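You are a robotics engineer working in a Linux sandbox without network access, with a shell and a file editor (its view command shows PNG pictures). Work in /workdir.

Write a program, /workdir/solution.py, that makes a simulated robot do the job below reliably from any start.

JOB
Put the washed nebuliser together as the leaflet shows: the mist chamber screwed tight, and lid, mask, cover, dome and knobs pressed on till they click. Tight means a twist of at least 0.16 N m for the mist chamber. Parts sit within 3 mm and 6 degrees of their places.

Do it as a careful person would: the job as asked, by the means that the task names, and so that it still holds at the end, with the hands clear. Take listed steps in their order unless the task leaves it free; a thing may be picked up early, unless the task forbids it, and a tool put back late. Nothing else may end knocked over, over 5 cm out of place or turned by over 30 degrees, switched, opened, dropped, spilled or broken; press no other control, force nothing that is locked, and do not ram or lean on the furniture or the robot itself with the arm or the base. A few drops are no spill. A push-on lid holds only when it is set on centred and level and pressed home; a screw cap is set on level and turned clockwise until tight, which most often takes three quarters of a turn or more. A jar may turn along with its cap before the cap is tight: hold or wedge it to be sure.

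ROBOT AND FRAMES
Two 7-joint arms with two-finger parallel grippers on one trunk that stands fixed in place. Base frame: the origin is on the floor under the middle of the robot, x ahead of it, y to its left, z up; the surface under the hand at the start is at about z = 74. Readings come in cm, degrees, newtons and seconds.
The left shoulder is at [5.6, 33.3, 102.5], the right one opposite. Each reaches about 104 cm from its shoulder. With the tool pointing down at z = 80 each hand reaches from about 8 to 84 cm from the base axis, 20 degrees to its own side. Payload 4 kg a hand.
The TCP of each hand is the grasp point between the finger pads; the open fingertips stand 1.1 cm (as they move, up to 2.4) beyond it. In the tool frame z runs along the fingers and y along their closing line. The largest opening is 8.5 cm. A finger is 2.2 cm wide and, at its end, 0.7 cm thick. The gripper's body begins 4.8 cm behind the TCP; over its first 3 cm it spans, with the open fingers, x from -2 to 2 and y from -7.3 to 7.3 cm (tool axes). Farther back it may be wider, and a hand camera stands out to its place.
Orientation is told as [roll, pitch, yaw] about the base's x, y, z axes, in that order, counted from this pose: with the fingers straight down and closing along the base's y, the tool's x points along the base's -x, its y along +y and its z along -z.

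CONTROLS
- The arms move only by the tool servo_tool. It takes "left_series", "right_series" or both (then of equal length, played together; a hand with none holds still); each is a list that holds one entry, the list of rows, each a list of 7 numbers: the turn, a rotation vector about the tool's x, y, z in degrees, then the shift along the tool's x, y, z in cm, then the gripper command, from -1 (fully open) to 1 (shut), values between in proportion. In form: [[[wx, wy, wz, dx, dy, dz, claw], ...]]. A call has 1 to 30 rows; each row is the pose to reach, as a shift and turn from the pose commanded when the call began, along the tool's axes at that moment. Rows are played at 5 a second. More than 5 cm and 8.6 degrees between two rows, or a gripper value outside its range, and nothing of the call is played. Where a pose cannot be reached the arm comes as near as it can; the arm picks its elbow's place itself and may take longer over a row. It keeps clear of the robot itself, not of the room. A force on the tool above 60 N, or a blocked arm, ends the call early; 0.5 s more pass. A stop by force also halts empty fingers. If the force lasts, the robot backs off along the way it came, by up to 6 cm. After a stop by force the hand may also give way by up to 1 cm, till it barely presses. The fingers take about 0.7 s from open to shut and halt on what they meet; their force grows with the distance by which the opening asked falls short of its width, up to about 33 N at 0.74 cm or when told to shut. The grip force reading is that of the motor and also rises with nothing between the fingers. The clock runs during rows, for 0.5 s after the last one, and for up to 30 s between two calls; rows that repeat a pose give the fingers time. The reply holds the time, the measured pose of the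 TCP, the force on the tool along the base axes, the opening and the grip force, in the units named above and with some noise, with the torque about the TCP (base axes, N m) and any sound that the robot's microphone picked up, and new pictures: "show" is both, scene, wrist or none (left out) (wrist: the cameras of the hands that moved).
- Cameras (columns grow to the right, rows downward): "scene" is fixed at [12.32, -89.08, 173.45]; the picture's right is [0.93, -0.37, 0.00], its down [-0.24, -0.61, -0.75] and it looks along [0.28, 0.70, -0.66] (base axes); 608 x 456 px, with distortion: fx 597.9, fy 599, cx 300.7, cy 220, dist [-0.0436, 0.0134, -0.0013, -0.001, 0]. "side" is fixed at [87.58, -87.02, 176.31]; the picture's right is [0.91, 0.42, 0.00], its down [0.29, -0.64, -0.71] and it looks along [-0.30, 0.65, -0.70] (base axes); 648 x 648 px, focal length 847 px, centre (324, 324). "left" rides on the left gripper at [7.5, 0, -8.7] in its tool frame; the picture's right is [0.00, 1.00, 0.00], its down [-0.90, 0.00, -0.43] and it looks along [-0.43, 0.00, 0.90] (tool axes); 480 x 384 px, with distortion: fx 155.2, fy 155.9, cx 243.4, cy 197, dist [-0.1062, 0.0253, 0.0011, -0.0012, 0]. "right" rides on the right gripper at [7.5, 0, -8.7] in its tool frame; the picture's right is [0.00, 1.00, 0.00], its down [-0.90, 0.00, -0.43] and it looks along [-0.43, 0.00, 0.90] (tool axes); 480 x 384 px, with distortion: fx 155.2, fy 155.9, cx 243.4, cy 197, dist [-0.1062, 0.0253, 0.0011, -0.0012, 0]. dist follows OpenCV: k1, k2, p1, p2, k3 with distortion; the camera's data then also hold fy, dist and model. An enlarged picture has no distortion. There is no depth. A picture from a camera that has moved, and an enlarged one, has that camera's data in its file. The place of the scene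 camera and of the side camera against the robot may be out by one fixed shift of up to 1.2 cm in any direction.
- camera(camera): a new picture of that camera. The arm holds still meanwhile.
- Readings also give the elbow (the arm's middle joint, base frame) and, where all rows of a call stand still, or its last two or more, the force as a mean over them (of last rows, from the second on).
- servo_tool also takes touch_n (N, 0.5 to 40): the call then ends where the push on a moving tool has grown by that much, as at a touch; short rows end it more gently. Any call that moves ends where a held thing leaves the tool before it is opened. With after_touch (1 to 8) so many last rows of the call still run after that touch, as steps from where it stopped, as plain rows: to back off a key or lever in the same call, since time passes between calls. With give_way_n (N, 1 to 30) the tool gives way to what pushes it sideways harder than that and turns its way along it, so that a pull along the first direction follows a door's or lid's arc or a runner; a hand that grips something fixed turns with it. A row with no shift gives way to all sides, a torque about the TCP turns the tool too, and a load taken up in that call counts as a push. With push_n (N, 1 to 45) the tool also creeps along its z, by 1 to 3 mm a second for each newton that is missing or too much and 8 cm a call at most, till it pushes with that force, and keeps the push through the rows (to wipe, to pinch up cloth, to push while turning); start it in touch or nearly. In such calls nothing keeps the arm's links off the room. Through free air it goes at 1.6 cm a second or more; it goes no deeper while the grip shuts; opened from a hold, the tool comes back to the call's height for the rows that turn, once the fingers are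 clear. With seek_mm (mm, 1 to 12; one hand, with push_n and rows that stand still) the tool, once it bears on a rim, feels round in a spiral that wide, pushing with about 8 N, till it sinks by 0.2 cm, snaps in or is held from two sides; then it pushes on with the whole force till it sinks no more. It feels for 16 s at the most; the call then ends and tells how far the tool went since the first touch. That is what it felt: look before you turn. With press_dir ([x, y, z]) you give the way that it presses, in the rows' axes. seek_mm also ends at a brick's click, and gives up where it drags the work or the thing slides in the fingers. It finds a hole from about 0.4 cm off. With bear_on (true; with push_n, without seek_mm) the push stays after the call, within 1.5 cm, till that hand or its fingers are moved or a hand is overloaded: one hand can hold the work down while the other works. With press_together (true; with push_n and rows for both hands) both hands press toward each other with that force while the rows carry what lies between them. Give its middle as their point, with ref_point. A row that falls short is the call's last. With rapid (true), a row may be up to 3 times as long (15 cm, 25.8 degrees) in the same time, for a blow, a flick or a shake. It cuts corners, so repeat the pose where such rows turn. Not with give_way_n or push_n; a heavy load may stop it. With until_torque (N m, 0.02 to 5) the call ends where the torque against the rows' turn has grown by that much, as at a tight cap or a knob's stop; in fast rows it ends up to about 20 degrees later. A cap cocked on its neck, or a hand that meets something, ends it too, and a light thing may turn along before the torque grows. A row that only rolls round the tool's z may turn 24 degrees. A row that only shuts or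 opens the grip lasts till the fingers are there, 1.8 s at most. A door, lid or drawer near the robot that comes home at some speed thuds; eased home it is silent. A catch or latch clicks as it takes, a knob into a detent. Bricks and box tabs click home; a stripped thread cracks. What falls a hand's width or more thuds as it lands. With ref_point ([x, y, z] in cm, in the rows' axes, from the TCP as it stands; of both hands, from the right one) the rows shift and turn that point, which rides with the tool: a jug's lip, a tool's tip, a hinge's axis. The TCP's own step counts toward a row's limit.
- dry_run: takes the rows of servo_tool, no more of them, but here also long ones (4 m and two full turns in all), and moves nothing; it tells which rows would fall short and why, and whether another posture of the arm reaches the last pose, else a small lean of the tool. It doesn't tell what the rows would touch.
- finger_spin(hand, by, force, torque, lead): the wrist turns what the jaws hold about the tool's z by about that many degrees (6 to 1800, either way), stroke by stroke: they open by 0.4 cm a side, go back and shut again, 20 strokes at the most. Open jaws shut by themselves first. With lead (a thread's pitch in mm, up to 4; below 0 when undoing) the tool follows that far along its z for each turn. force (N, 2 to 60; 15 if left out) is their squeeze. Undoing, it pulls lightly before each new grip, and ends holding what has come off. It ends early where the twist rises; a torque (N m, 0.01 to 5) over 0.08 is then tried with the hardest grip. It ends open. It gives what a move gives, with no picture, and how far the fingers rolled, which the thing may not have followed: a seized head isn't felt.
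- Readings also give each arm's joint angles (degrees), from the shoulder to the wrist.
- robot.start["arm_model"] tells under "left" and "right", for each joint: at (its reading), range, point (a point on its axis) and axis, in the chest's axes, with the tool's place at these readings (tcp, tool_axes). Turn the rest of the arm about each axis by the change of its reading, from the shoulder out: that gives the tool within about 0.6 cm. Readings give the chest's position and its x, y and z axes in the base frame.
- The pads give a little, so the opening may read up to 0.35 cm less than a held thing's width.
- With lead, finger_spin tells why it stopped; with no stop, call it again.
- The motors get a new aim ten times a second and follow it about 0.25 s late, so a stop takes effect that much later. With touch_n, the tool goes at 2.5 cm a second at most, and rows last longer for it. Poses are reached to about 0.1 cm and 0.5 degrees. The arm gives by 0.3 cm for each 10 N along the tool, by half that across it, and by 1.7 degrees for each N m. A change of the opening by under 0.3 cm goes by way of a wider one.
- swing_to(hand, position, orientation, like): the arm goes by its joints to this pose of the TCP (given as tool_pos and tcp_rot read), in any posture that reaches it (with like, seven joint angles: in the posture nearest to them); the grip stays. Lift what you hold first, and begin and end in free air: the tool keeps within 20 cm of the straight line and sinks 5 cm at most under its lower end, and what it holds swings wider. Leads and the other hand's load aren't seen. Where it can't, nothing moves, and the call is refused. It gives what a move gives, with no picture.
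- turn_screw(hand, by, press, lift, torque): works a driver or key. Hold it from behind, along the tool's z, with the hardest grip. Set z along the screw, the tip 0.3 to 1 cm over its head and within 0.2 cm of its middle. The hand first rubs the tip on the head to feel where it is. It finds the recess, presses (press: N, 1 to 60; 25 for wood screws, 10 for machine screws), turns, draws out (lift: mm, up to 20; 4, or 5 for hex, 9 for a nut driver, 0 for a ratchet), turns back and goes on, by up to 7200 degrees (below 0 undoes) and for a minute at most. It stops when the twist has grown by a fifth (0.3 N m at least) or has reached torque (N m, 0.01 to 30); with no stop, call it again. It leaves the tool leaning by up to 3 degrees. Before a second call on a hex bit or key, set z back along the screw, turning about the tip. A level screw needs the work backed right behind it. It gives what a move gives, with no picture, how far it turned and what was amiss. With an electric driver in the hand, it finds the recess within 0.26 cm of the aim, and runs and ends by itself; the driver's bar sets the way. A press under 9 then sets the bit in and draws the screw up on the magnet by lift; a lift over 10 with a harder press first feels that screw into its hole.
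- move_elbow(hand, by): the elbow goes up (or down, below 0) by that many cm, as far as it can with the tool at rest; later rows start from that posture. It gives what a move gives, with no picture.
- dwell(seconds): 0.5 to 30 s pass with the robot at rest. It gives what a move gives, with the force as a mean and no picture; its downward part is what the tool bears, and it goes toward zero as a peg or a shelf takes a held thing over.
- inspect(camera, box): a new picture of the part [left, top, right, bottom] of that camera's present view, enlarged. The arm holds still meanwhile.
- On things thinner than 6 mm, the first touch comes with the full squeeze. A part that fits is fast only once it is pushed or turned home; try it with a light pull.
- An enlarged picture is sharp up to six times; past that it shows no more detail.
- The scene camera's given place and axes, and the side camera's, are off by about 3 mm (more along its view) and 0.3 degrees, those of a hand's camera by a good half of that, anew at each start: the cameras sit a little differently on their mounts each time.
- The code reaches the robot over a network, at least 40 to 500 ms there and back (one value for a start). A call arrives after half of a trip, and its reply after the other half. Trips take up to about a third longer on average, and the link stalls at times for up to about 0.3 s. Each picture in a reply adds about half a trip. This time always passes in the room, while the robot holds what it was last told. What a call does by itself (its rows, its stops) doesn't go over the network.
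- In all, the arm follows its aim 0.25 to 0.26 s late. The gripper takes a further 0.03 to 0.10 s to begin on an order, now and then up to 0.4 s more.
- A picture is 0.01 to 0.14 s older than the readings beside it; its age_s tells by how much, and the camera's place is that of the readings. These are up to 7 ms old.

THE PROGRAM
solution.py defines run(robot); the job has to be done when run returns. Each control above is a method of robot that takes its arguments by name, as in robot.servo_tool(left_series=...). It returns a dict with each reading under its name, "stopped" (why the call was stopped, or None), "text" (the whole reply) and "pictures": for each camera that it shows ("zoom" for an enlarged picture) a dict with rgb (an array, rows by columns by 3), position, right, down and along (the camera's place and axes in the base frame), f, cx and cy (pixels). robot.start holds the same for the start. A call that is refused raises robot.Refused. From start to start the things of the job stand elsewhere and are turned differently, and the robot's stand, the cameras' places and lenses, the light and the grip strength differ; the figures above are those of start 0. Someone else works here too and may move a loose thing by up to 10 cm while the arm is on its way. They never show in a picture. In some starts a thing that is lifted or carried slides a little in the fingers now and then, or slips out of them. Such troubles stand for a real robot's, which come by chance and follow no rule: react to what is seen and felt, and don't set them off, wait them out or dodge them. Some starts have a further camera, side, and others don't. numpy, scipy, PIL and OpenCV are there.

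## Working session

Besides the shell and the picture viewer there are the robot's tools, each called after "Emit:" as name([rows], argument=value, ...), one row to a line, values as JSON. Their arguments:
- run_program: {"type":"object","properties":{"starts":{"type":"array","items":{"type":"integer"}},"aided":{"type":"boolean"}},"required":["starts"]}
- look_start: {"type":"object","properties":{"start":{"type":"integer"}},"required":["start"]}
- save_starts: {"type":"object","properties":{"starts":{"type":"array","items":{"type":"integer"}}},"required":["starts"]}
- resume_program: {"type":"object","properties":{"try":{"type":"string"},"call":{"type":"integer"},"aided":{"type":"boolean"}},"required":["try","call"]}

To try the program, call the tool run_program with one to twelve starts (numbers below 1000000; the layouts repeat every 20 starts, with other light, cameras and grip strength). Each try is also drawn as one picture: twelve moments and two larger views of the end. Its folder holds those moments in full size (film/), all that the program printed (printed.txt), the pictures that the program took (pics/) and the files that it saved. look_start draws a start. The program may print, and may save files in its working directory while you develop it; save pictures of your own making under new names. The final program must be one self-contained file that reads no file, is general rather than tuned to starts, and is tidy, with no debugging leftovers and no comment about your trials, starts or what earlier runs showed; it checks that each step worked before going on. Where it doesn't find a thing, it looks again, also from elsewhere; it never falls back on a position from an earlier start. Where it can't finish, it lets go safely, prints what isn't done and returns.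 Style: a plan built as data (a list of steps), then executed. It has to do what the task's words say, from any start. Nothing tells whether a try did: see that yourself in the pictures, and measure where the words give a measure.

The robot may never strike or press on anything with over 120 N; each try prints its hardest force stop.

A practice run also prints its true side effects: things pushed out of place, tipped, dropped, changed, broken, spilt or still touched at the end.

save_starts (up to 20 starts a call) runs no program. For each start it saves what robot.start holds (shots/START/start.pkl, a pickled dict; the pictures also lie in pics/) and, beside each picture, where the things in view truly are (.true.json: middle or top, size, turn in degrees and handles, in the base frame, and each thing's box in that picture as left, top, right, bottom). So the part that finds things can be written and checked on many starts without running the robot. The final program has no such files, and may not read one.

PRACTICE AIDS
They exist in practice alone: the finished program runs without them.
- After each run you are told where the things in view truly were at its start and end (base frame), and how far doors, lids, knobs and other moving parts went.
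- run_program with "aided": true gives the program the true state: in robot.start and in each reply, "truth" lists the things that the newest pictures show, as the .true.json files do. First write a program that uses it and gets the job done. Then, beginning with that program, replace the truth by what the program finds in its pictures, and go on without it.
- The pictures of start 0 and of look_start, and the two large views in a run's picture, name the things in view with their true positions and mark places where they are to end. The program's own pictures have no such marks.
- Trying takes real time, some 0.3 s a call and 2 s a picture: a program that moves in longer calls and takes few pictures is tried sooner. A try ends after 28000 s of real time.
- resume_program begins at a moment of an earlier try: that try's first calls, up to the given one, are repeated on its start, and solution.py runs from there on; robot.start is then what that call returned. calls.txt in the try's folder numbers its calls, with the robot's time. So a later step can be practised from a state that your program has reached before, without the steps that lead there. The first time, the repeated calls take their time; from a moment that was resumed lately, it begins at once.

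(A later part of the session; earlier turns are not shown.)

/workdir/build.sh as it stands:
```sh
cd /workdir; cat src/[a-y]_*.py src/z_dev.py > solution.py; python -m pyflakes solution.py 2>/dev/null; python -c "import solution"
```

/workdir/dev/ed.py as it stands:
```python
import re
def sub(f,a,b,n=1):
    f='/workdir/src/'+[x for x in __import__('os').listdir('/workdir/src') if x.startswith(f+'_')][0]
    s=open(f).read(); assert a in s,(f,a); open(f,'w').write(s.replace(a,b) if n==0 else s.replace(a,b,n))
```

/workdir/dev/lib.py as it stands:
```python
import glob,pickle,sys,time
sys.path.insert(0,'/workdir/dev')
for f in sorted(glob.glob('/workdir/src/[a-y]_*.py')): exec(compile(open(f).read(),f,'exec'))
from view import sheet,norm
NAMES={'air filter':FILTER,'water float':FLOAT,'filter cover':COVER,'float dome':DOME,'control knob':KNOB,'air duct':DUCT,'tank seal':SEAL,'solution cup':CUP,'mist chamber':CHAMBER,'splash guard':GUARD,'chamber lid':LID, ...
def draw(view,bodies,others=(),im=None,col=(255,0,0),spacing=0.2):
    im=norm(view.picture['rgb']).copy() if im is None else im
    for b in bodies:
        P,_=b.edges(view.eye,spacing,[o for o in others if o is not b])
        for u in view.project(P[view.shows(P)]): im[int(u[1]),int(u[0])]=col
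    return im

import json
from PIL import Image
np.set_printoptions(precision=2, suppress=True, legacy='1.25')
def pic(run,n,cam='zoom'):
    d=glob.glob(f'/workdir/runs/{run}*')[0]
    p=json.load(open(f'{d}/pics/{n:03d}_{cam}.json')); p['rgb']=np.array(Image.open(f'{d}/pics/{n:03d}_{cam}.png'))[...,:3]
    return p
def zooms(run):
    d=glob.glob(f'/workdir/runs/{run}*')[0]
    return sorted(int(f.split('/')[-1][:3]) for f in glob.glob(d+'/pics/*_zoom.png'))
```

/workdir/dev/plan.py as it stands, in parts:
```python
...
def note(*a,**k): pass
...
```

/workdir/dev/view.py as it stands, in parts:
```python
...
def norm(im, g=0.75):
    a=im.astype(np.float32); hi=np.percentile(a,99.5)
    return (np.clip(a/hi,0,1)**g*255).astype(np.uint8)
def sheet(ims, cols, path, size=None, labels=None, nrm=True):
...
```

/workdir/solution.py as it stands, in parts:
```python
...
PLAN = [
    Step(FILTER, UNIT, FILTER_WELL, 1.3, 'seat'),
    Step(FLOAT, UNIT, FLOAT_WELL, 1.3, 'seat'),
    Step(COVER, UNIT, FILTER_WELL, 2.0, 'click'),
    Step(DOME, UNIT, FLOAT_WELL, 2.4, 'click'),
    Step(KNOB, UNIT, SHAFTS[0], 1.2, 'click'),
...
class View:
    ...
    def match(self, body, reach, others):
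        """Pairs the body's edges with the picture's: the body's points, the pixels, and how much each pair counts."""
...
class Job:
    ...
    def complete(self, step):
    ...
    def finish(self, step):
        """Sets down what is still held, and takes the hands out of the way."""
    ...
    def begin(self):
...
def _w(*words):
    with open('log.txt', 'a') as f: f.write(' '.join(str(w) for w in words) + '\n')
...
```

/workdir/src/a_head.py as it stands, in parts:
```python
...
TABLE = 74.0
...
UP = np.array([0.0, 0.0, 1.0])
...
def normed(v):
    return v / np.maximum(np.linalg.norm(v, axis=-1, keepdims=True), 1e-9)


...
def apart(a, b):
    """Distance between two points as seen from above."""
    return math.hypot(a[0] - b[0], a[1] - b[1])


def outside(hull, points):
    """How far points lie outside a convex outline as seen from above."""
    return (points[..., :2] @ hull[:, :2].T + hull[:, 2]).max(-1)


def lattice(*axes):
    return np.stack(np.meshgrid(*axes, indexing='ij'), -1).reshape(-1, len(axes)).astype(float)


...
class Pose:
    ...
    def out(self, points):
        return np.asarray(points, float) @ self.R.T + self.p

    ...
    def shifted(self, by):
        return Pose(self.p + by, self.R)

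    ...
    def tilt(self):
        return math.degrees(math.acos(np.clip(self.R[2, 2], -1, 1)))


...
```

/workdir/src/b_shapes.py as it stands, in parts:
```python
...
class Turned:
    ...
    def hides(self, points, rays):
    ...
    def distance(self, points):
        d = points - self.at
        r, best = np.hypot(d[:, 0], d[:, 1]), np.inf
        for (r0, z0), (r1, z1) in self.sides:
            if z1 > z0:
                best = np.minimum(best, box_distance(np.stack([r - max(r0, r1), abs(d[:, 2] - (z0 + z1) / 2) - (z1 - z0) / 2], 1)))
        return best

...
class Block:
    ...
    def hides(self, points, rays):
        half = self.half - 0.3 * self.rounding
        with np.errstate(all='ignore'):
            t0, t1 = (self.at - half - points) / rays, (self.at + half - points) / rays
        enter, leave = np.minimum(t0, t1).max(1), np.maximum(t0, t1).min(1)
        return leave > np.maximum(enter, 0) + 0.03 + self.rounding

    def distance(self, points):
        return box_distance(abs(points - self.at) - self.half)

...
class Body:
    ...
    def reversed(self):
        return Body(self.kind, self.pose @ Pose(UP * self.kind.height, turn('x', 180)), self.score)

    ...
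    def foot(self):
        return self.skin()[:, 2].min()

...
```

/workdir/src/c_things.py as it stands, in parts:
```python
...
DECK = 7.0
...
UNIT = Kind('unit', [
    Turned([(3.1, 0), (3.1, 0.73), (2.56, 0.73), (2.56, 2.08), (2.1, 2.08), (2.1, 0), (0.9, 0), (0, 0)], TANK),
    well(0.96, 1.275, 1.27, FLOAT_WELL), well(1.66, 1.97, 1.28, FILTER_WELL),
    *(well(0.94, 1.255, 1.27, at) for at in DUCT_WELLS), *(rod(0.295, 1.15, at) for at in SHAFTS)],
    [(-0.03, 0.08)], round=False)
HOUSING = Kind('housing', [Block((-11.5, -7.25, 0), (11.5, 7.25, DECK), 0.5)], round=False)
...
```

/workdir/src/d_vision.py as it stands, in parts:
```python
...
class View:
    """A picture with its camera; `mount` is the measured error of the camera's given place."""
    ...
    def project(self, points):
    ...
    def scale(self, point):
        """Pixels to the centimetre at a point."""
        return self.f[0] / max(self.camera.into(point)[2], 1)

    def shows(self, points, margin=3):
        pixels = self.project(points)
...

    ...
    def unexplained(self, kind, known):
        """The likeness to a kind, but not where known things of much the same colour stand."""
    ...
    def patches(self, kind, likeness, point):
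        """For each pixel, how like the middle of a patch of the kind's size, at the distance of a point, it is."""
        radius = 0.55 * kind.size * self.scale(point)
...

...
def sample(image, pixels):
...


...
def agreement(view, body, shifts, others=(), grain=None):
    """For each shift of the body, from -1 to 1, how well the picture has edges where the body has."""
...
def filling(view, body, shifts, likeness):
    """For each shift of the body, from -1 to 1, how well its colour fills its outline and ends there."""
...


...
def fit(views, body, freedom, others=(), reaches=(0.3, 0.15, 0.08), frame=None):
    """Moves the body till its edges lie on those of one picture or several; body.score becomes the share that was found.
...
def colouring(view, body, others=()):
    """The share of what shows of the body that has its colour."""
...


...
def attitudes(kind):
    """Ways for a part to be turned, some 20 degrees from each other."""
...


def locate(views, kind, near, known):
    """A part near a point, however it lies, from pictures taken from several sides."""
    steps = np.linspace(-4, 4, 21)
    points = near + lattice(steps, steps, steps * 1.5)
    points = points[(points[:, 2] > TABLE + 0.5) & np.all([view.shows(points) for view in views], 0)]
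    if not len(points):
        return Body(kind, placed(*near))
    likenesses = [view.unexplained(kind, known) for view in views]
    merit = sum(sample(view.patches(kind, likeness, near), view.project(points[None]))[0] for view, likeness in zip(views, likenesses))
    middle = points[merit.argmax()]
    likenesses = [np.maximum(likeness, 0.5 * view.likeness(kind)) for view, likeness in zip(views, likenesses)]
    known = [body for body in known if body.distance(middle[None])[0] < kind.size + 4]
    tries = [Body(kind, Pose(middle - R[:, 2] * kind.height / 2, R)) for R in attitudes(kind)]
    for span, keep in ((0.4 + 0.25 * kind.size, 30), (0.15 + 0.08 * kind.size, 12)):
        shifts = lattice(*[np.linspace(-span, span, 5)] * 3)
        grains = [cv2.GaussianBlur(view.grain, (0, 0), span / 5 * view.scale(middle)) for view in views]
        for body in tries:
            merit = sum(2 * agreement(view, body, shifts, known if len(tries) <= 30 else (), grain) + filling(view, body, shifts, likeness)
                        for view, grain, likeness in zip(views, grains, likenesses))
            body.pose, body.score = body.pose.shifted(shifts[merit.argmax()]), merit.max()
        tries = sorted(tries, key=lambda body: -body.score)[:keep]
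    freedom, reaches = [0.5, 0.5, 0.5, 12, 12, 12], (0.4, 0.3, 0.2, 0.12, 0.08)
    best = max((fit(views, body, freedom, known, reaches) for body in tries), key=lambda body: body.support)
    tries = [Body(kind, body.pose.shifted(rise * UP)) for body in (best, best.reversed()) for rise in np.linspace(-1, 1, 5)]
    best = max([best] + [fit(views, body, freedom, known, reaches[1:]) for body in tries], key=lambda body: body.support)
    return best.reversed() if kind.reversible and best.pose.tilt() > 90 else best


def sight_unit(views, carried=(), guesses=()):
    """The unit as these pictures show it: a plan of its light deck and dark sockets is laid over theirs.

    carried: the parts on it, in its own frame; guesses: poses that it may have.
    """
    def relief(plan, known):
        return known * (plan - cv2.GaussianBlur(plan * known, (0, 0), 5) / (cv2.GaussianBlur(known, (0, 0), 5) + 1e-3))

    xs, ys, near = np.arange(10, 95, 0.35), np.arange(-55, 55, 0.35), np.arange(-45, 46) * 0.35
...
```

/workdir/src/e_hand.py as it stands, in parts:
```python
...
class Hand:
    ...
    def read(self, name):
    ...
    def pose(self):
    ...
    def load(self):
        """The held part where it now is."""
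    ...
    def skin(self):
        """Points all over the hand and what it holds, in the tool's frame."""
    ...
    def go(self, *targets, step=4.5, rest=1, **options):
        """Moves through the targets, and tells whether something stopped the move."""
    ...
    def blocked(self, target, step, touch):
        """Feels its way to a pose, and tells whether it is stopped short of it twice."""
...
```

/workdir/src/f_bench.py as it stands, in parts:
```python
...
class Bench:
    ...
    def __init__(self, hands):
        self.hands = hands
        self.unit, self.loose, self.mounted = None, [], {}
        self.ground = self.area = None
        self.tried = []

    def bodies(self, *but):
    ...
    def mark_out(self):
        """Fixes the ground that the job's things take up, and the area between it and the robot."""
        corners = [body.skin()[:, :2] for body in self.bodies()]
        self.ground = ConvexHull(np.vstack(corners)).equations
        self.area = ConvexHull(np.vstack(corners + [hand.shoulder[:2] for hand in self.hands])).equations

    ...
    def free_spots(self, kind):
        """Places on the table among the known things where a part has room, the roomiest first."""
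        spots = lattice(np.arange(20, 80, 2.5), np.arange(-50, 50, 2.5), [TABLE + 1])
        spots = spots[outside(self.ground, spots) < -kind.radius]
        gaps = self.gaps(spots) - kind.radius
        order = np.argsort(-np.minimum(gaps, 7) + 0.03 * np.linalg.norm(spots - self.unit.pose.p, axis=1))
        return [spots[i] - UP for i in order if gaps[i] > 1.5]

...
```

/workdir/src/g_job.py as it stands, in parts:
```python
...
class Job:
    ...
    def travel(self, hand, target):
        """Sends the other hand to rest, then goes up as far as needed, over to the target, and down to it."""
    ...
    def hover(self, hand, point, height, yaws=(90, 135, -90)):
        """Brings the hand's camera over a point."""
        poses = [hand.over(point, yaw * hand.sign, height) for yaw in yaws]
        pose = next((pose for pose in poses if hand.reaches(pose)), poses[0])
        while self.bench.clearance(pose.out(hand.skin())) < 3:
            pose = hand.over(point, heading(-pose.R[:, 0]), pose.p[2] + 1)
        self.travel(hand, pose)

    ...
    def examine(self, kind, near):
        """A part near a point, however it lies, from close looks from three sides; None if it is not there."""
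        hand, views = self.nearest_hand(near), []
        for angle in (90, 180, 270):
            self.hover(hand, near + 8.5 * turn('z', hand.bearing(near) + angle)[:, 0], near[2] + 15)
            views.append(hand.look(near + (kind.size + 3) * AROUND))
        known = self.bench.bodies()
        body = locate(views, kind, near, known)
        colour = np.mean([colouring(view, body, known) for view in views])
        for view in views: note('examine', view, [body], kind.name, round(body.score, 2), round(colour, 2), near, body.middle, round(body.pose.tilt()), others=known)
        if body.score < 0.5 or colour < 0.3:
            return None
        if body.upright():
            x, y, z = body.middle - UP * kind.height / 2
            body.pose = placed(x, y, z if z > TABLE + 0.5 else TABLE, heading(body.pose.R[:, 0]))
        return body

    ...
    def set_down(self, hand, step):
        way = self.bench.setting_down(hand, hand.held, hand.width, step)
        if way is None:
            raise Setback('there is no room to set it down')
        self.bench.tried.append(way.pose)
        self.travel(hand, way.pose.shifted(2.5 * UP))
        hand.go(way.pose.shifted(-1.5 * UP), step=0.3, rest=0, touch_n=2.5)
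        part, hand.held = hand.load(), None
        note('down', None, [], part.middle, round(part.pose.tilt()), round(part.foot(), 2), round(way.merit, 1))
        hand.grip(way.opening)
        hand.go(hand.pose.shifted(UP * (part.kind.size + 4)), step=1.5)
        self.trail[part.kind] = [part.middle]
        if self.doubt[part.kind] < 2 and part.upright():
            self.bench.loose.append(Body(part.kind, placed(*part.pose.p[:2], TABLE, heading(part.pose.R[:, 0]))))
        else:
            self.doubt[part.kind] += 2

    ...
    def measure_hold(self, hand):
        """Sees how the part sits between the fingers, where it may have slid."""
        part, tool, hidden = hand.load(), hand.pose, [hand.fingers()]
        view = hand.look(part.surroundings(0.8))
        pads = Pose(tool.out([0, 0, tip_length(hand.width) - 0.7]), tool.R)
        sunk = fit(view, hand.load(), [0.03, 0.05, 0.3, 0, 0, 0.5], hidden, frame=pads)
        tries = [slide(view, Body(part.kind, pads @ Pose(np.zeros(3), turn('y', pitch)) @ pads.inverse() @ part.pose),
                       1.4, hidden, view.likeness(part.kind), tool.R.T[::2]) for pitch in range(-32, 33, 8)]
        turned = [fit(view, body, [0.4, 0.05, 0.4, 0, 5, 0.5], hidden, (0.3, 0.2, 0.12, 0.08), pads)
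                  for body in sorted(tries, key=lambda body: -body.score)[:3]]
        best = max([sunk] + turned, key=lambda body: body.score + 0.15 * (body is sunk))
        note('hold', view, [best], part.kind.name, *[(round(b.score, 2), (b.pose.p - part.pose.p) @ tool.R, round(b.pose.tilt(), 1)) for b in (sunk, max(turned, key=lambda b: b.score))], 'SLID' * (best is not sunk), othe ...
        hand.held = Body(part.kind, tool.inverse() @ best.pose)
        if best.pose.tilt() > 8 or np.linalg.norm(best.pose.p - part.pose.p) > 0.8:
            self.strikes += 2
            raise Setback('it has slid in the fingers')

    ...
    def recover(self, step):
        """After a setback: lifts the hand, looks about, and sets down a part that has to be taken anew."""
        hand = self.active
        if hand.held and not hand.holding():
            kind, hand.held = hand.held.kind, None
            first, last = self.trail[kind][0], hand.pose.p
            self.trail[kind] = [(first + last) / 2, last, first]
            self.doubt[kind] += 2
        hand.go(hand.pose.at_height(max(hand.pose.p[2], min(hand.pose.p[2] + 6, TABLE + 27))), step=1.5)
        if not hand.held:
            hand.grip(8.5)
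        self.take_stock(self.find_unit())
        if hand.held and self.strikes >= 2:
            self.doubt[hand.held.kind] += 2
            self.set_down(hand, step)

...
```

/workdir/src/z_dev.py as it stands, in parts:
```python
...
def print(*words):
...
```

View /workdir/v/a.png

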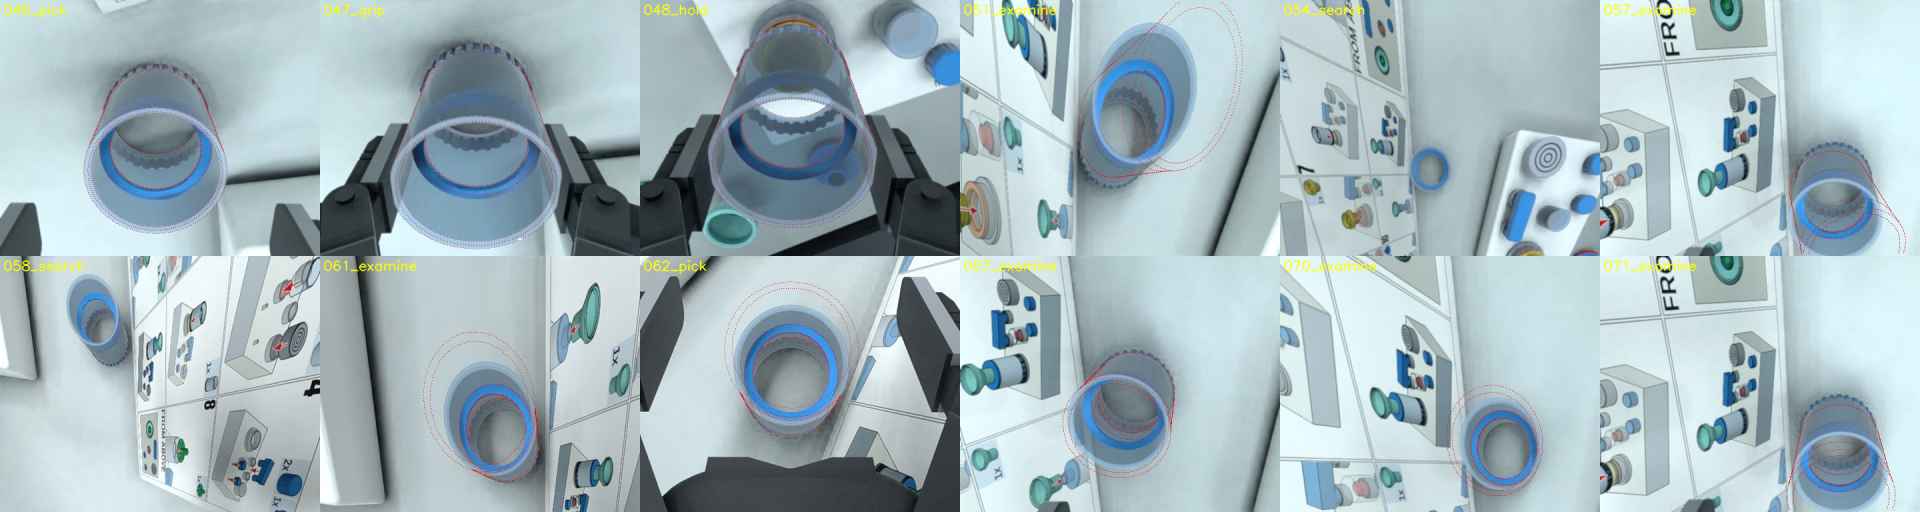

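```bash
cd /workdir && grep -B3 "^#    down" runs/018_start18/log.txt | cut -c1-190 | head -16; python - <<'E'
exec(open('/workdir/dev/ed.py').read())
s=open('/workdir/src/d_vision.py').read(); i=s.index("def locate("); j=s.index("def sight_unit")
s=s[:i]+'''def locate(views, kind, near, known):
    """A part near a point, however it lies on the table or on known things, from pictures taken from several sides."""
    def grounded(body):
        return abs(min([body.foot() - TABLE] + [other.distance(body.skin()).min() for other in known])) < 0.7

    steps = np.linspace(-4, 4, 21)
    points = near + lattice(steps, steps, steps * 1.5)
    points = points[(points[:, 2] > TABLE + 0.5) & np.all([view.shows(points) for view in views], 0)]
    if not len(points):
        return None
    likenesses = [view.unexplained(kind, known) for view in views]
    merit = sum(sample(view.patches(kind, likeness, near), view.project(points[None]))[0] for view, likeness in zip(views, likenesses))
    middle = points[merit.argmax()]
    likenesses = [np.maximum(likeness, 0.5 * view.likeness(kind)) for view, likeness in zip(views, likenesses)]
    known = [body for body in known if body.distance(middle[None])[0] < kind.size + 4]
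    level = TABLE + DECK * any(body.kind is HOUSING and body.hides(middle[None], middle - 99 * UP)[0] for body in known)
    tries = [Body(kind, Pose(middle - R[:, 2] * kind.height / 2, R)) for R in attitudes(kind)]
    tries += [Body(kind, body.pose.shifted((level - body.foot()) * UP)) for body in tries if abs(level - body.foot()) > 0.7]
    for span, keep in ((0.4 + 0.25 * kind.size, 40), (0.15 + 0.08 * kind.size, 14)):
        shifts = lattice(*[np.linspace(-span, span, 5)] * 3)
        grains = [cv2.GaussianBlur(view.grain, (0, 0), span / 5 * view.scale(middle)) for view in views]
        for body in tries:
            merit = sum(2 * agreement(view, body, shifts, known if len(tries) <= 40 else (), grain) + filling(view, body, shifts, likeness)
                        for view, grain, likeness in zip(views, grains, likenesses))
            body.pose, body.score = body.pose.shifted(shifts[merit.argmax()]), merit.max()
        tries = sorted(tries, key=lambda body: -body.score)[:keep]
    freedom, reaches = [0.5, 0.5, 0.5, 12, 12, 12], (0.4, 0.3, 0.2, 0.12, 0.08)
    tries = [fit(views, body, freedom, known, reaches) for body in tries]
    best = max(tries, key=lambda body: body.support)
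    tries += [fit(views, Body(kind, body.pose.shifted(rise * UP)), freedom, known, reaches[1:])
              for body in (best, best.reversed()) for rise in (-1, -0.5, 0, 0.5, 1, level - body.foot())]
    best = max(filter(grounded, tries), key=lambda body: body.support, default=None)
    return best.reversed() if best and kind.reversible and best.pose.tilt() > 90 else best


'''+s[j:]; open('/workdir/src/d_vision.py','w').write(s)
sub('g','''        colour = np.mean([colouring(view, body, known) for view in views])
''','''        if body is None:
            for view in views: note('examine', view, [], kind.name, 'NONE', near)
            return None
        colour = np.mean([colouring(view, body, known) for view in views])
''')
sub('g',"if body.score < 0.5 or colour < 0.3:","if body.score < 0.57 or colour < 0.3:")
sub('g','''        """Brings the hand's camera over a point."""
''','''        """Brings the hand's camera over a point, or as near as the area that is known to be free allows."""
        point = np.array([point[0], point[1], 0.0])
        while self.bench.area is not None and outside(self.bench.area, point) > 0 and apart(point, hand.shoulder) > 30:
            point -= normed((point - hand.shoulder) * [1, 1, 0])
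''')
sub('g','''        self.travel(hand, way.pose.shifted(2.5 * UP))
        hand.go(way.pose.shifted(-1.5 * UP), step=0.3, rest=0, touch_n=2.5)
''','''        self.travel(hand, way.pose.shifted(2.5 * UP))
        if not hand.blocked(way.pose.shifted(0.3 * UP), 0.5, 4):
            hand.go(way.pose.shifted(-1.2 * UP), step=0.2, rest=0, touch_n=4)
''')
sub('g',"if best.pose.tilt() > 8 or np.linalg.norm(best.pose.p - part.pose.p) > 0.8:","if best.pose.tilt() > 8 or apart(best.pose.out(UP * part.kind.tips), tool.p) > 0.7:")
sub('g',"            self.doubt[hand.held.kind] += 2\n            self.set_down","            self.doubt[hand.held.kind] += 1\n            self.set_down")
sub('f',"        self.ground = self.area = None\n","        self.homes = self.ground = self.area = None\n")
sub('f',"        self.ground = ConvexHull","        self.homes = np.array([body.middle for body in self.bodies()])\n        self.ground = ConvexHull")
sub('f','''        """Places on the table among the known things where a part has room, the roomiest first."""''','''        """Places on the table, among and in front of where the job's things stood, that have room for a part, the roomiest first."""''')
sub('f',"        spots = spots[outside(self.ground, spots) < -kind.radius]\n","""        beyond = spots[:, None] - self.homes
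        spots = spots[(outside(self.ground, spots) < -kind.radius) & ((beyond[..., 0] < 1) & (abs(beyond[..., 1]) < 7)).any(1)]
""")
E
cat > dev/exam.py <<'E'
exec(open('/workdir/dev/lib.py').read())
from multiprocessing import Pool
import re
cv2.setNumThreads(1)
KN={k.name:k for k in list(NAMES.values())+[UNIT,HOUSING]}
C=[]
for a in sys.argv[1:]:
  for d in sorted(glob.glob(f'/workdir/runs/{a.split(":")[0]}*')):
    L=pickle.load(open(d+'/notes.pkl','rb')); log=open(d+'/log.txt').read().split('\n'); i=0
    while i<len(L):
        if L[i][0]=='examine':
            line=[l for l in log if l.startswith(f'#[{i+1}] exam')][0]
            if ':' not in a or str(i+1) in a.split(':')[1].split(','):
                C.append((d[-11:]+f':{i+1}',KN[' '.join(line.split()[2:4])],np.array(re.findall(r'\[([-\d. ]*)\]',line)[1].split(),float),L[i:i+3]))
            i+=2
        i+=1
def one(i):
    tag,kind,near,N=C[i]; vs=[]
    for n in N: v=View(n[1]); v.camera=Pose(n[2],n[3]); v.eye=n[2]; vs.append(v)
    known=[Body(KN[o[0]],Pose(o[1],o[2])) for o in N[0][5]]
    ts=[t for n in N for t in n[6] or [] if NAMES.get(t['name']) is kind and apart(t['centre'],near)<7]
    t0=time.time(); b=locate(vs,kind,near,known); t0=time.time()-t0
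    t=min(ts,key=lambda t:apart(t['centre'],near)) if ts else None
    s=f"{tag} {kind.name.split()[1]} true {t and (t['centre'],t['tilt'])} "
    if b: s+=f"err {np.linalg.norm(b.middle-t['centre']) if t else 99:.1f} tilt {b.pose.tilt():.0f} score {b.score:.2f} col {np.mean([colouring(v,b,known) for v in vs]):.2f}"
    return s+f' {t0:.0f}s',draw(vs[0],[b] if b else [],known,spacing=.05)
with Pool(2) as p: out=p.map(one,range(len(C)),1)
for o in out: print(o[0])
sheet([o[1] for o in out],min(len(C),6),'/workdir/v/c.png',size=(320,256),labels=[c[0] for c in C],nrm=False)
E
OMP_NUM_THREADS=1 python dev/exam.py 018_start18; OMP_NUM_THREADS=1 python dev/plan.py | grep -v ":$"
```

```text
482.8 l servo n=9  -> [62.33, 0.15, 90.0] [0.0, 0.1, 140.2] F[-0.3, 1.6, -0.3] w5.69 J[37, 55, 20, 47, -16, 80, 17]
486.2 l servo n=5 {'touch_n': 6} -> [62.47, -0.11, 83.66] [0.1, 0.1, 140.1] F[-0.1, 0.3, -0.3] w5.69 J[37, 58, 19, 51, -17, 72, 18]
487.7 l servo n=13 {'touch_n': 2.5} -> [62.53, -0.2, 83.21] [0.1, 0.0, 140.1] F[-0.9, -0.5, 0.2] w5.69 J[37, 59, 19, 51, -17, 72, 18] stopped in row 4 (left hand): TOUCH
#    down [62.54 -0.12 79.62] 0 75.89 2.0
--
685.6 l servo n=2  -> [62.04, -0.53, 88.0] [-0.2, -39.9, 60.0] F[0.1, -0.5, -0.9] w5.67 J[52, 65, 14, 41, 26, 86, 71]
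689.5 l servo n=5 {'touch_n': 6} -> [62.1, -0.54, 80.54] [0.0, -40.3, 59.9] F[-0.8, 0.0, 0.2] w5.67 J[52, 71, 14, 43, 26, 80, 67]
691.3 l servo n=14 {'touch_n': 2.5} -> [62.04, -0.55, 79.79] [0.0, -40.3, 59.9] F[-1.1, 0.0, -0.3] w5.67 J[52, 71, 14, 43, 26, 80, 66] stopped in row 5 (left hand): TOUCH
#    down [62.42 -0.01 79.24] 79 75.67 1.9
--
756.6 r servo n=4  -> [60.32, -6.27, 87.89] [-0.4, 52.3, -80.2] F[0.1, -0.6, -1.8] w5.69 J[-21, 67, -52, 73, -7, 56, 96]
760.3 r servo n=5 {'touch_n': 6} -> [60.22, -6.32, 80.84] [0.1, 51.7, -79.8] F[-0.2, 1.0, -0.7] w5.69 J[-20, 73, -51, 74, -5, 50, 100]
762.9 r servo n=14 {'touch_n': 2.5} -> [60.3, -6.2, 78.64] [0.1, 51.8, -79.8] F[0.0, 0.0, 1.1] w5.69 J[-20, 75, -50, 73, -4, 49, 102] stopped in row 9 (right hand): TOUCH
#    down [60.02 -4.96 78.02] 1 74.27 1.7
--
828.9 l servo n=3  -> [62.47, 0.65, 87.97] [-0.3, -39.9, -79.9] F[0.0, -0.3, 0.0] w5.76 J[23, 47, 17, 84, -66, 56, -70]
0: cover[r2.0/1.8/10 r2.0/2.0/10 r2.0/2.0/0 > 0.6 5s] knob[r2.0/2.0/10 r2.0/2.0/10 l2.0/1.8/0 > 0.4 5s] cup[l2.0/1.8/10 l2.0/2.0/10 r2.0/2.0/0 > 2.0 5s] chamber[l2.0/1.9/10 l2.0/2.0/10 l2.0/2.0/0 > 2.0 9s]
5: chamber[l2.0/1.7/0 l2.0/2.0/0 r2.0/2.0/0 > 2.0 9s]
14: knob[r2.0/1.8/10 r2.0/1.9/10 r2.0/2.0/0 > 0.4 5s] cup[l2.0/1.8/0 l2.0/2.0/0 r2.0/2.0/0 > 2.0 10s] guard[l2.0/1.8/0 l2.0/2.0/0 r2.0/2.0/0 > 2.0 6s] lid[l2.0/1.7/0 l2.0/2.0/0 r2.0/2.0/0 > 2.0 7s] mask[l2.0/1.7/0 l2.0/2.0/0 r2.0/2.0/0 > 2.0 11s]
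15: lid[l1.8/1.4/10 l2.0/1.7/10 r2.0/2.0/0 > 2.0 6s]multiprocessing.pool.RemoteTraceback: 
"""
Traceback (most recent call last):
  File "/workdir/dev/exam.py", line 22, in one
    t0=time.time(); b=locate(vs,kind,near,known); t0=time.time()-t0
                      ~~~~~~^^^^^^^^^^^^^^^^^^^^
  File "/workdir/src/d_vision.py", line 274, in locate
    merit = sum(2 * agreement(view, body, shifts, known if len(tries) <= 40 else (), grain) + filling(view, body, shifts, likeness)
  File "/workdir/src/d_vision.py", line 274, in <genexpr>
    merit = sum(2 * agreement(view, body, shifts, known if len(tries) <= 40 else (), grain) + filling(view, body, shifts, likeness)
                    ~~~~~~~~~^^^^^^^^^^^^^^^^^^^^^^^^^^^^^^^^^^^^^^^^^^^^^^^^^^^^^^^^^^^^^^
  File "/workdir/src/d_vision.py", line 131, in agreement
    points, along = body.edges(view.eye, body.kind.size / 12, others)
                    ~~~~~~~~~~^^^^^^^^^^^^^^^^^^^^^^^^^^^^^^^^^^^^^^^
  File "/workdir/src/b_shapes.py", line 178, in edges
    found = [edge for piece in self.kind.pieces for edge in piece.edges(self.pose.into(eye), spacing)]
                                                            ~~~~~~~~~~~^^^^^^^^^^^^^^^^^^^^^^^^^^^^^^
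  File "/workdir/src/b_shapes.py", line 23, in edges
    yield line(self.at + r0 * out + z0 * UP, self.at + r1 * out + z1 * UP, spacing)
          ~~~~^^^^^^^^^^^^^^^^^^^^^^^^^^^^^^^^^^^^^^^^^^^^^^^^^^^^^^^^^^^^^^^^^^^^^
TypeError: 'str' object is not callable
"""

The above exception was the direct cause of the following exception:

Traceback (most recent call last):
  File "/workdir/dev/exam.py", line 27, in <module>
    with Pool(2) as p: out=p.map(one,range(len(C)),1)
                           ~~~~~^^^^^^^^^^^^^^^^^^^^^
TypeError: 'str' object is not callable
```

```bash
cd /workdir && sed -i 's/\bline\b/ln/g' dev/exam.py && OMP_NUM_THREADS=1 python dev/exam.py 018_start18
```

```text
018_start18:51 chamber true ([61.5, -0.4, 77.7], 0) err 0.2 tilt 0 score 0.77 col 0.85 25s
018_start18:55 chamber true ([61.5, -0.4, 77.7], 0) err 0.2 tilt 0 score 0.76 col 0.86 24s
018_start18:59 chamber true ([61.5, -0.4, 77.7], 0) err 0.1 tilt 0 score 0.82 col 0.85 25s
018_start18:65 chamber true ([61.5, -0.4, 77.7], 0) err 0.2 tilt 0 score 0.75 col 0.85 23s
018_start18:69 chamber true ([61.5, -0.4, 77.7], 0) err 0.2 tilt 1 score 0.75 col 0.85 22s
018_start18:75 chamber true ([61.6, 5.3, 76.8], 90) err 0.1 tilt 91 score 0.72 col 0.95 22s
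018_start18:81 chamber true ([60.1, -4.8, 77.7], 0) err 0.1 tilt 0 score 0.85 col 0.85 22s
018_start18:87 chamber true ([61.8, -2.8, 76.9], 90) err 0.1 tilt 92 score 0.71 col 0.94 15s
018_start18:93 chamber true ([62.6, 0.0, 77.7], 0) err 0.1 tilt 0 score 0.73 col 0.84 24s
018_start18:97 chamber true ([62.6, 0.0, 77.7], 0) err 0.1 tilt 1 score 0.82 col 0.86 23s
018_start18:101 chamber true ([62.6, 0.0, 77.7], 0) err 0.1 tilt 0 score 0.82 col 0.86 25s
018_start18:104 chamber true ([62.6, 0.0, 77.7], 0) err 0.1 tilt 0 score 0.82 col 0.86 22s
```

```bash
cd /workdir && cat > dev/t6.py <<'E'

import random
ATTEMPTS = 6
def run(robot):
    _insp = robot.inspect
    def insp(**a):
        r = _insp(**a); _T['truth'] = r.get('truth'); return r
    robot.inspect = insp
    job = Job(robot); job.begin()
    rng = random.Random(int(job.bench.unit.pose.p[0] * 1000)); todo = {s for s in PLAN if rng.random() < DROP_SHARE}
    line_up = job.line_up
    def dropping_line_up(hand, step):
        play = hand.play
        def dropping(rows, **o):
            if step in todo and len(rows) > 3:
                todo.remove(step); k = rng.randint(1, len(rows) - 1); wide = 1 - 2 * min(8.5, hand.width + 1.2) / 8.5
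                rows = [[*r[:6], wide if i >= k else r[6]] for i, r in enumerate(rows)]
                play(rows, **o); play([[0] * 6 + [wide]] * 2)
                _w('!! DROP', step.part.name, k, len(rows))
                return play([[0] * 6 + [1]] * 2)
            return play(rows, **o)
        hand.play = dropping
        try: return line_up(hand, step)
        finally: hand.play = play
    job.line_up = dropping_line_up
    try:
        for step in PLAN:
            if step.onto is not UNIT and not any(b.kind is step.onto for b in job.bench.mounted.values()): continue
            if not job.complete(step):
                print('FAILED', step.part.name); job.finish(step)
        job.finish(None)
    except Exception: _w('!!', traceback.format_exc()); raise
    finally: pickle.dump(_LOG, open('notes.pkl', 'wb'))
DROP_SHARE = 0.4
E
cat > dev/rec.py <<'E'
import sys,glob,re
for d in sorted(glob.glob(f'/workdir/runs/{sys.argv[1]}*')):
    print('==',d.split('/')[-1],end=''); last=''; on=False
    for l in open(d+'/log.txt'):
        w=l.split()
        if l.startswith('!! DROP'): print('\n'+' '.join(w[3:]),end=': '); on=True
        elif l.startswith('!!'):
            if not on: print('\n'+w[2],end=' '); on=True
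            if 'left the' not in l or last!='drop': print('<'+l[3:60].split(': ')[-1].strip()[:24]+'>',end=' ')
        elif not on: continue
        elif re.match(r'#\[\d+\] examine',l):
            k=' '.join(w[2:])
            if k!=last: print(f"ex{w[0][1:]}{w[4]}/{w[-1] if w[4]!='NONE' else ''}"+(f"@{w[-2].strip(']') or w[-3]}" if w[4]!='NONE' else ''),end=' ')
            last=k; continue
        elif re.match(r'#\[\d+\] search',l): print('s',end=' ')
        elif re.match(r'#\[\d+\] pick',l): print(f'pick{w[0][1:]}{w[5]}',end=' ')
        elif l.startswith('#    down'): print('down',w[-3],end=' ')
        elif l.startswith('#    seek'): print('seek',end=' ')
        elif re.match(r'#\[\d+\] check',l): print('OK',w[2],end=' '); on=False
        if l[0] in '#!': last='drop' if l.startswith('!! DROP') else ''
    print()
E
sh build.sh; cat dev/t6.py >> solution.py
```

```text
(no output)
```

Emit:
run_program(starts=[1,2,3,4], aided=true)

```text
start 1: the program ran to its end; ended at 944 s after 442 calls; force stops 0; side effects: none; picture: runs/019_start1/film.png
truly, at the start (base frame, cm): nebuliser unit middle [43.9, -2.8, 78.6], turned -90.0 degrees; tank seal middle [57.6, 10.4, 74.7], turned 89.0 degrees; solution cup middle [40.3, 35.6, 75.8], turned -35.0 degrees; splash guard middle [38.7, 15.6, 75.6], turned -119.0 degrees; air duct middle [30.5, -38.2, 76.0], turned 179.0 degrees; air filter middle [40.5, -30.5, 75.0], turned -140.0 degrees; water float middle [28.8, -24.6, 75.2], turned -69.0 degrees; mist chamber middle [25.4, 28.1, 77.7], turned -144.0 degrees; chamber lid middle [47.4, 25.0, 75.7], turned 18.0 degrees; round face mask middle [27.3, 1.3, 76.7], turned 67.0 degrees; filter cover middle [47.9, -32.7, 75.2],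 turned 33.0 degrees; float dome middle [40.3, -20.9, 75.7], turned -177.0 degrees; control knob middle [56.1, -0.3, 74.9], turned 76.0 degrees; control knob middle [58.0, -7.8, 74.9], turned -46.0 degrees; nebuliser leaflet middle [73.5, 1.7, 87.3], turned -94.0 degrees
truly, at the end (base frame, cm): nebuliser unit middle [43.8, -2.8, 78.6], turned -90.0 degrees; tank seal middle [57.5, 7.0, 74.6], turned 48.0 degrees; solution cup middle [40.3, 35.6, 75.8], turned -35.0 degrees; splash guard middle [44.6, 3.3, 88.7], turned -118.0 degrees; air duct middle [48.8, -3.8, 83.0], turned -90.0 degrees; air filter middle [47.5, -11.2, 82.0], turned -111.0 degrees; water float middle [43.5, -4.1, 82.2], turned -38.0 degrees; mist chamber middle [44.6, 3.4, 85.6], turned 9.0 degrees; chamber lid middle [44.6, 3.4, 90.3], turned 7.0 degrees; round face mask middle [44.6, 3.4, 92.5], turned 95.0 degrees; filter cover middle [47.5, -11.2, 82.3], turned 33.0 degrees; float dome middle [43.4, -4.0, 82.7], turned -171.0 degrees; control knob middle [39.9, -11.7, 81.9], turned -43.0 degrees; control knob middle [39.3, -6.5, 81.9], turned -16.0 degrees; winder cheek middle [47.0, 55.0, 76.8], turned -90.0 degrees; thumb nut middle [31.5, 50.0, 74.8], turned 90.0 degrees
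[17] float dome: it left the fingers
[34] control knob: it left the fingers
[41] control knob: the hand fell short
[42] control knob: the hand fell short
[59] tank seal: it left the fingers
[64] tank seal: no hand can get at it
[69] tank seal: no hand can get at it
[74] tank seal: no hand can get at it
[79] tank seal: no hand can get at it
[84] tank seal: no hand can get at it
[84] FAILED tank seal
[85] mist chamber: it is not where it was seen
[99] chamber lid: it left the fingers

start 2: the program ran to its end; ended at 1603 s after 675 calls; force stops 0; side effects: none; picture: runs/019_start2/film.png
truly, at the start (base frame, cm): nebuliser unit middle [55.1, 0.4, 78.6], turned -80.0 degrees; tank seal middle [42.3, 19.6, 74.7], turned 32.0 degrees; solution cup middle [35.2, 9.1, 75.8], turned 21.0 degrees; splash guard middle [50.5, 31.1, 75.6], turned 21.0 degrees; air duct middle [69.1, 12.4, 76.0], turned 84.0 degrees; air filter middle [37.1, -24.0, 75.0], turned 25.0 degrees; water float middle [47.4, -25.4, 75.2], turned 108.0 degrees; mist chamber middle [52.3, 42.0, 77.7], turned -152.0 degrees; chamber lid middle [52.8, 18.8, 75.7], turned 141.0 degrees; round face mask middle [40.8, 30.8, 76.7], turned 97.0 degrees; filter cover middle [72.9, -23.4, 75.2], turned 167.0 degrees; float dome middle [47.5, -20.8, 75.7], turned -85.0 degrees; control knob middle [53.0, -22.1, 74.9], turned 141.0 degrees; control knob middle [41.4, 2.6, 74.9], turned 83.0 degrees; battery pack middle [70.0, -47.0, 80.8], turned -90.0 degrees; black plug middle [54.6, -51.0, 74.7], turned -90.0 degrees
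truly, at the end (base frame, cm): nebuliser unit middle [55.0, 0.4, 78.6], turned -81.0 degrees; tank seal middle [54.9, 6.6, 83.1], turned 2.0 degrees; solution cup middle [54.9, 6.6, 83.4], turned 36.0 degrees; splash guard middle [54.9, 6.6, 88.7], turned -9.0 degrees; air duct middle [60.2, 0.3, 83.0], turned -81.0 degrees; air filter middle [59.9, -7.4, 82.0], turned 125.0 degrees; water float middle [54.9, -0.8, 82.2], turned 48.0 degrees; mist chamber middle [54.8, 6.6, 85.6], turned 29.0 degrees; chamber lid middle [54.8, 6.6, 90.3], turned 43.0 degrees; round face mask middle [54.8, 6.6, 92.5], turned -132.0 degrees; filter cover middle [60.0, -7.3, 82.3], turned -170.0 degrees; float dome middle [54.8, -0.9, 82.7], turned 20.0 degrees; control knob middle [56.2, -3.5, 81.9], turned 180.0 degrees; control knob middle [52.5, -8.9, 81.9], turned 63.0 degrees; thumb nut middle [41.5, 49.0, 74.8], turned 90.0 degrees; thumb nut middle [41.5, 55.0, 74.8], turned 90.0 degrees
truly, parts that move: monitor switch turns from -10 (shut) to 10 (open) degrees: -10 at the start, -10 to -10 on the way, -10 at the end
[2] air filter: it left the fingers
[25] filter cover: it left the fingers
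[37] float dome: it left the fingers
[50] float dome: the hand fell short
[73] control knob: it left the fingers
[91] air duct: it left the fingers
[116] mist chamber: it left the fingers
[142] chamber lid: it left the fingers
[154] face mask: it left the fingers

start 3: the program ran to its end; ended at 1927 s after 847 calls; force stops 0; side effects: none; picture: runs/019_start3/film.png
truly, at the start (base frame, cm): nebuliser unit middle [48.8, -6.3, 78.6], turned -95.0 degrees; tank seal middle [32.7, -16.7, 74.7], turned 11.0 degrees; solution cup middle [40.7, 15.4, 75.8], turned -89.0 degrees; splash guard middle [59.2, 23.1, 75.6], turned -107.0 degrees; air duct middle [32.7, 4.2, 76.0], turned 112.0 degrees; air filter middle [62.3, -18.2, 75.0], turned -135.0 degrees; water float middle [35.8, -25.8, 75.2], turned 72.0 degrees; mist chamber middle [62.9, 9.5, 77.7], turned -82.0 degrees; chamber lid middle [48.9, 15.3, 75.7], turned -154.0 degrees; round face mask middle [49.1, 26.3, 76.7], turned 11.0 degrees; filter cover middle [42.6, -32.3, 75.2], turned 23.0 degrees; float dome middle [55.0, -23.0, 75.7], turned 104.0 degrees; control knob middle [61.1, -9.0, 74.9], turned -49.0 degrees; control knob middle [32.8, -39.1, 74.9], turned -13.0 degrees; thumb nut middle [36.5, 39.0, 74.8], turned 90.0 degrees; clamp bar middle [52.0, 38.5, 74.6], turned -90.0 degrees
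truly, at the end (base frame, cm): nebuliser unit middle [48.8, -6.3, 78.6], turned -95.0 degrees; tank seal middle [50.2, -0.2, 83.1], turned -47.0 degrees; solution cup middle [50.3, -0.1, 83.4], turned -89.0 degrees; splash guard middle [50.1, -0.2, 88.7], turned -107.0 degrees; air duct middle [53.7, -7.7, 83.0], turned 86.0 degrees; air filter middle [51.6, -15.0, 82.0], turned -172.0 degrees; water float middle [48.4, -7.5, 82.2], turned 86.0 degrees; mist chamber middle [50.2, -0.2, 85.6], turned 33.0 degrees; chamber lid middle [50.2, -0.2, 90.3], turned 149.0 degrees; round face mask middle [50.2, -0.2, 92.5], turned -4.0 degrees; filter cover middle [51.6, -15.0, 82.3], turned -155.0 degrees; float dome middle [48.3, -7.5, 82.7], turned -120.0 degrees; control knob middle [44.0, -14.7, 81.9], turned 21.0 degrees; control knob middle [43.9, -9.5, 81.9], turned 17.0 degrees; thumb nut middle [36.5, 51.0, 74.8], turned 90.0 degrees; thumb nut middle [36.5, 45.0, 74.8], turned 90.0 degrees
[2] air filter: it left the fingers
[19] filter cover: it left the fingers
[41] control knob: it left the fingers
[53] air duct: it left the fingers
[65] tank seal: it left the fingers
[82] mist chamber: it left the fingers
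[111] chamber lid: it left the fingers
[144] chamber lid: it is nowhere to be seen
[177] chamber lid: it is nowhere to be seen
[207] chamber lid: it is nowhere to be seen
[240] chamber lid: it is nowhere to be seen

start 4: the program ran to its end; ended at 1133 s after 545 calls; force stops 0; side effects: none; picture: runs/019_start4/film.png
truly, at the start (base frame, cm): nebuliser unit middle [54.0, -2.0, 78.6], turned -90.0 degrees; tank seal middle [48.4, 31.3, 74.7], turned 180.0 degrees; solution cup middle [40.8, -2.8, 75.8], turned 39.0 degrees; splash guard middle [66.3, 27.4, 75.6], turned 46.0 degrees; air duct middle [37.6, -12.5, 76.0], turned 133.0 degrees; air filter middle [50.5, -19.8, 75.0], turned -161.0 degrees; water float middle [48.5, -24.8, 75.2], turned -149.0 degrees; mist chamber middle [67.7, 17.7, 77.7], turned -127.0 degrees; chamber lid middle [67.7, -12.3, 75.7], turned -60.0 degrees; round face mask middle [45.0, 15.5, 76.7], turned 74.0 degrees; filter cover middle [58.0, -32.6, 75.2], turned -28.0 degrees; float dome middle [58.1, -21.2, 75.7], turned -55.0 degrees; control knob middle [35.2, -25.5, 74.9], turned -11.0 degrees; control knob middle [34.2, -2.4, 74.9], turned -119.0 degrees; clamp bar middle [57.0, 43.5, 74.6], turned -90.0 degrees; thumb nut middle [41.5, 44.0, 74.8], turned 90.0 degrees
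truly, at the end (base frame, cm): nebuliser unit middle [54.0, -2.0, 78.6], turned -90.0 degrees; tank seal middle [54.9, 4.2, 83.1], turned -145.0 degrees; solution cup middle [54.8, 4.3, 83.4], turned 124.0 degrees; splash guard middle [54.7, 4.2, 88.7], turned 61.0 degrees; air duct middle [59.0, -2.8, 83.0], turned 90.0 degrees; air filter middle [57.6, -10.3, 82.0], turned -170.0 degrees; water float middle [53.6, -3.1, 82.2], turned -134.0 degrees; mist chamber middle [54.8, 4.2, 85.6], turned 43.0 degrees; chamber lid middle [54.8, 4.2, 90.3], turned -59.0 degrees; round face mask middle [54.8, 4.2, 92.5], turned 74.0 degrees; filter cover middle [57.6, -10.4, 82.3], turned -112.0 degrees; float dome middle [53.6, -3.2, 82.7], turned 16.0 degrees; control knob middle [49.4, -5.6, 81.9], turned 4.0 degrees; control knob middle [50.0, -10.8, 81.9], turned -104.0 degrees; thumb nut middle [41.5, 50.0, 74.8], turned 90.0 degrees; thumb nut middle [41.5, 56.0, 74.8], turned 90.0 degrees
[2] air filter: it left the fingers
[19] filter cover: it left the fingers
[46] air duct: it left the fingers
[58] tank seal: it left the fingers
[76] solution cup: it left the fingers
[100] mist chamber: it left the fingers
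```

```bash
cd /workdir && python dev/rec.py 019
```

```text
== 019_start1
dome 6 10: s ex[20]0.98/0@82.77 pick[23]0.99 OK 0.99 
knob 4 9: s ex[37]0.85/91@75.37 pick[40]0.86 <the hand fell short> <the hand fell short> down 0 s ex[45]0.94/0@74.88 pick[48]0.97 seek OK 0.97 
seal 9 18: s ex[62]0.91/180@74.69 <no hand can get at it> s ex[67]0.9/180@74.71 <no hand can get at it> s ex[72]0.91/180@74.67 <no hand can get at it> s ex[77]0.92/180@74.65 <no hand can get at it> s ex[82]0.91/180@74.71 <no hand can get at it> <FAILED tank seal> pick[85]0.05 <it is not where it was s> s pick[88]0.81 OK 0.85 
lid 5 10: s ex[102]0.87/0@75.73 pick[105]0.9 OK 0.91 
== 019_start2
filter 10 11: s ex[5]0.75/25@82.74 pick[8]0.83 down 0 s ex[11]0.83/0@75.17 pick[14]0.91 OK 0.64 
cover 4 9: s ex[28]0.89/0@75.21 pick[31]0.87 OK 0.85 
dome 2 12: s ex[40]0.87/90@75.67 pick[43]0.97 down 21 s ex[46]0.88/179@75.74 pick[49]0.81 <the hand fell short> down 80 s ex[53]0.79/93@75.73 pick[56]0.76 down 13 s ex[59]0.95/0@75.68 pick[62]0.91 OK 0.95 
knob 19 21: s ex[76]0.87/91@82.34 pick[79]0.56 down 0 s ex[82]0.7/0@74.88 pick[85]0.6 seek OK 0.98 
duct 1 8: s ex[94]0.37/4@83.21 ex[97]0.76/1@75.97 pick[100]0.82 OK 0.91 
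chamber 8 12: s ex[119]0.83/92@76.95 pick[122]0.71 down 2 s ex[125]0.24/87@84.05 ex[128]0.83/0@77.76 pick[131]0.86 OK 0.84 
lid 3 8: s ex[145]0.87/0@75.72 pick[148]0.96 OK 0.96 
mask 1 11: s ex[157]0.76/72@76.29 pick[160]0.77 down 0 s ex[163]0.8/1@76.62 pick[166]0.75 OK 0.84 
== 019_start3
filter 10 21: s ex[5]0.82/3@75.03 pick[8]0.9 OK 0.69 
cover 7 9: s ex[22]0.73/1@75.24 pick[25]0.71 OK 0.87 
knob 7 9: s ex[44]0.94/0@81.88 pick[47]0.98 seek OK 0.97 
duct 4 10: s ex[56]0.8/1@76.03 pick[59]0.85 seek OK 0.76 
seal 3 20: s ex[68]0.91/1@74.67 pick[71]0.99 OK 0.96 
chamber 4 10: s ex[85]0.73/91@76.93 pick[88]0.71 down 1 s ex[91]0.12/95@77.13 ex[94]0.12/140@78.69 ex[97]0.86/0@77.83 pick[100]0.9 OK 0.88 
lid 8 9: s ex[114]0.69/152@78.53 s s s s ex[121]NONE/ s s s s s s s s s s s s s s s s s s s s s <it is nowhere to be seen> s ex[147]0.79/148@80.76 ex[150]NONE/ s s s s s s s s s s s s s s s s s s s s s s s s s <it is nowhere to be seen> s ex[180]0.59/143@76.42 s s s s s s s s s s s s s s s s s s s s s s s s s <it is nowhere to be seen> s ex[210]0.61/145@78.38 s s s s ex[217]0.4/92@84.18 s s s s s s s s s s s s s s s s s s s s s <it is nowhere to be seen> s ex[243]0.46/147@76.44 ex[246]0.96/1@90.43 pick[249]0.91 OK 0.95 
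== 019_start4
filter 4 10: s ex[5]0.82/0@75.06 pick[8]0.91 OK 0.8 
cover 2 9: s ex[22]0.84/1@75.16 pick[25]0.87 seek OK 0.85 
duct 1 23: s ex[49]0.65/1@76.08 pick[52]0.87 OK 0.91 
seal 10 11: s ex[61]0.91/25@83.67 pick[64]0.97 down 0 s ex[67]0.87/0@74.7 pick[70]0.95 seek OK 0.95 
cup 5 8: s ex[79]0.86/66@75.98 pick[82]0.85 down 90 s ex[85]0.92/66@75.99 pick[88]0.95 down 0 s ex[91]0.89/0@75.9 pick[94]0.91 OK 0.92 
chamber 2 9: s ex[103]0.84/0@77.81 pick[106]0.9 OK 0.87 
```

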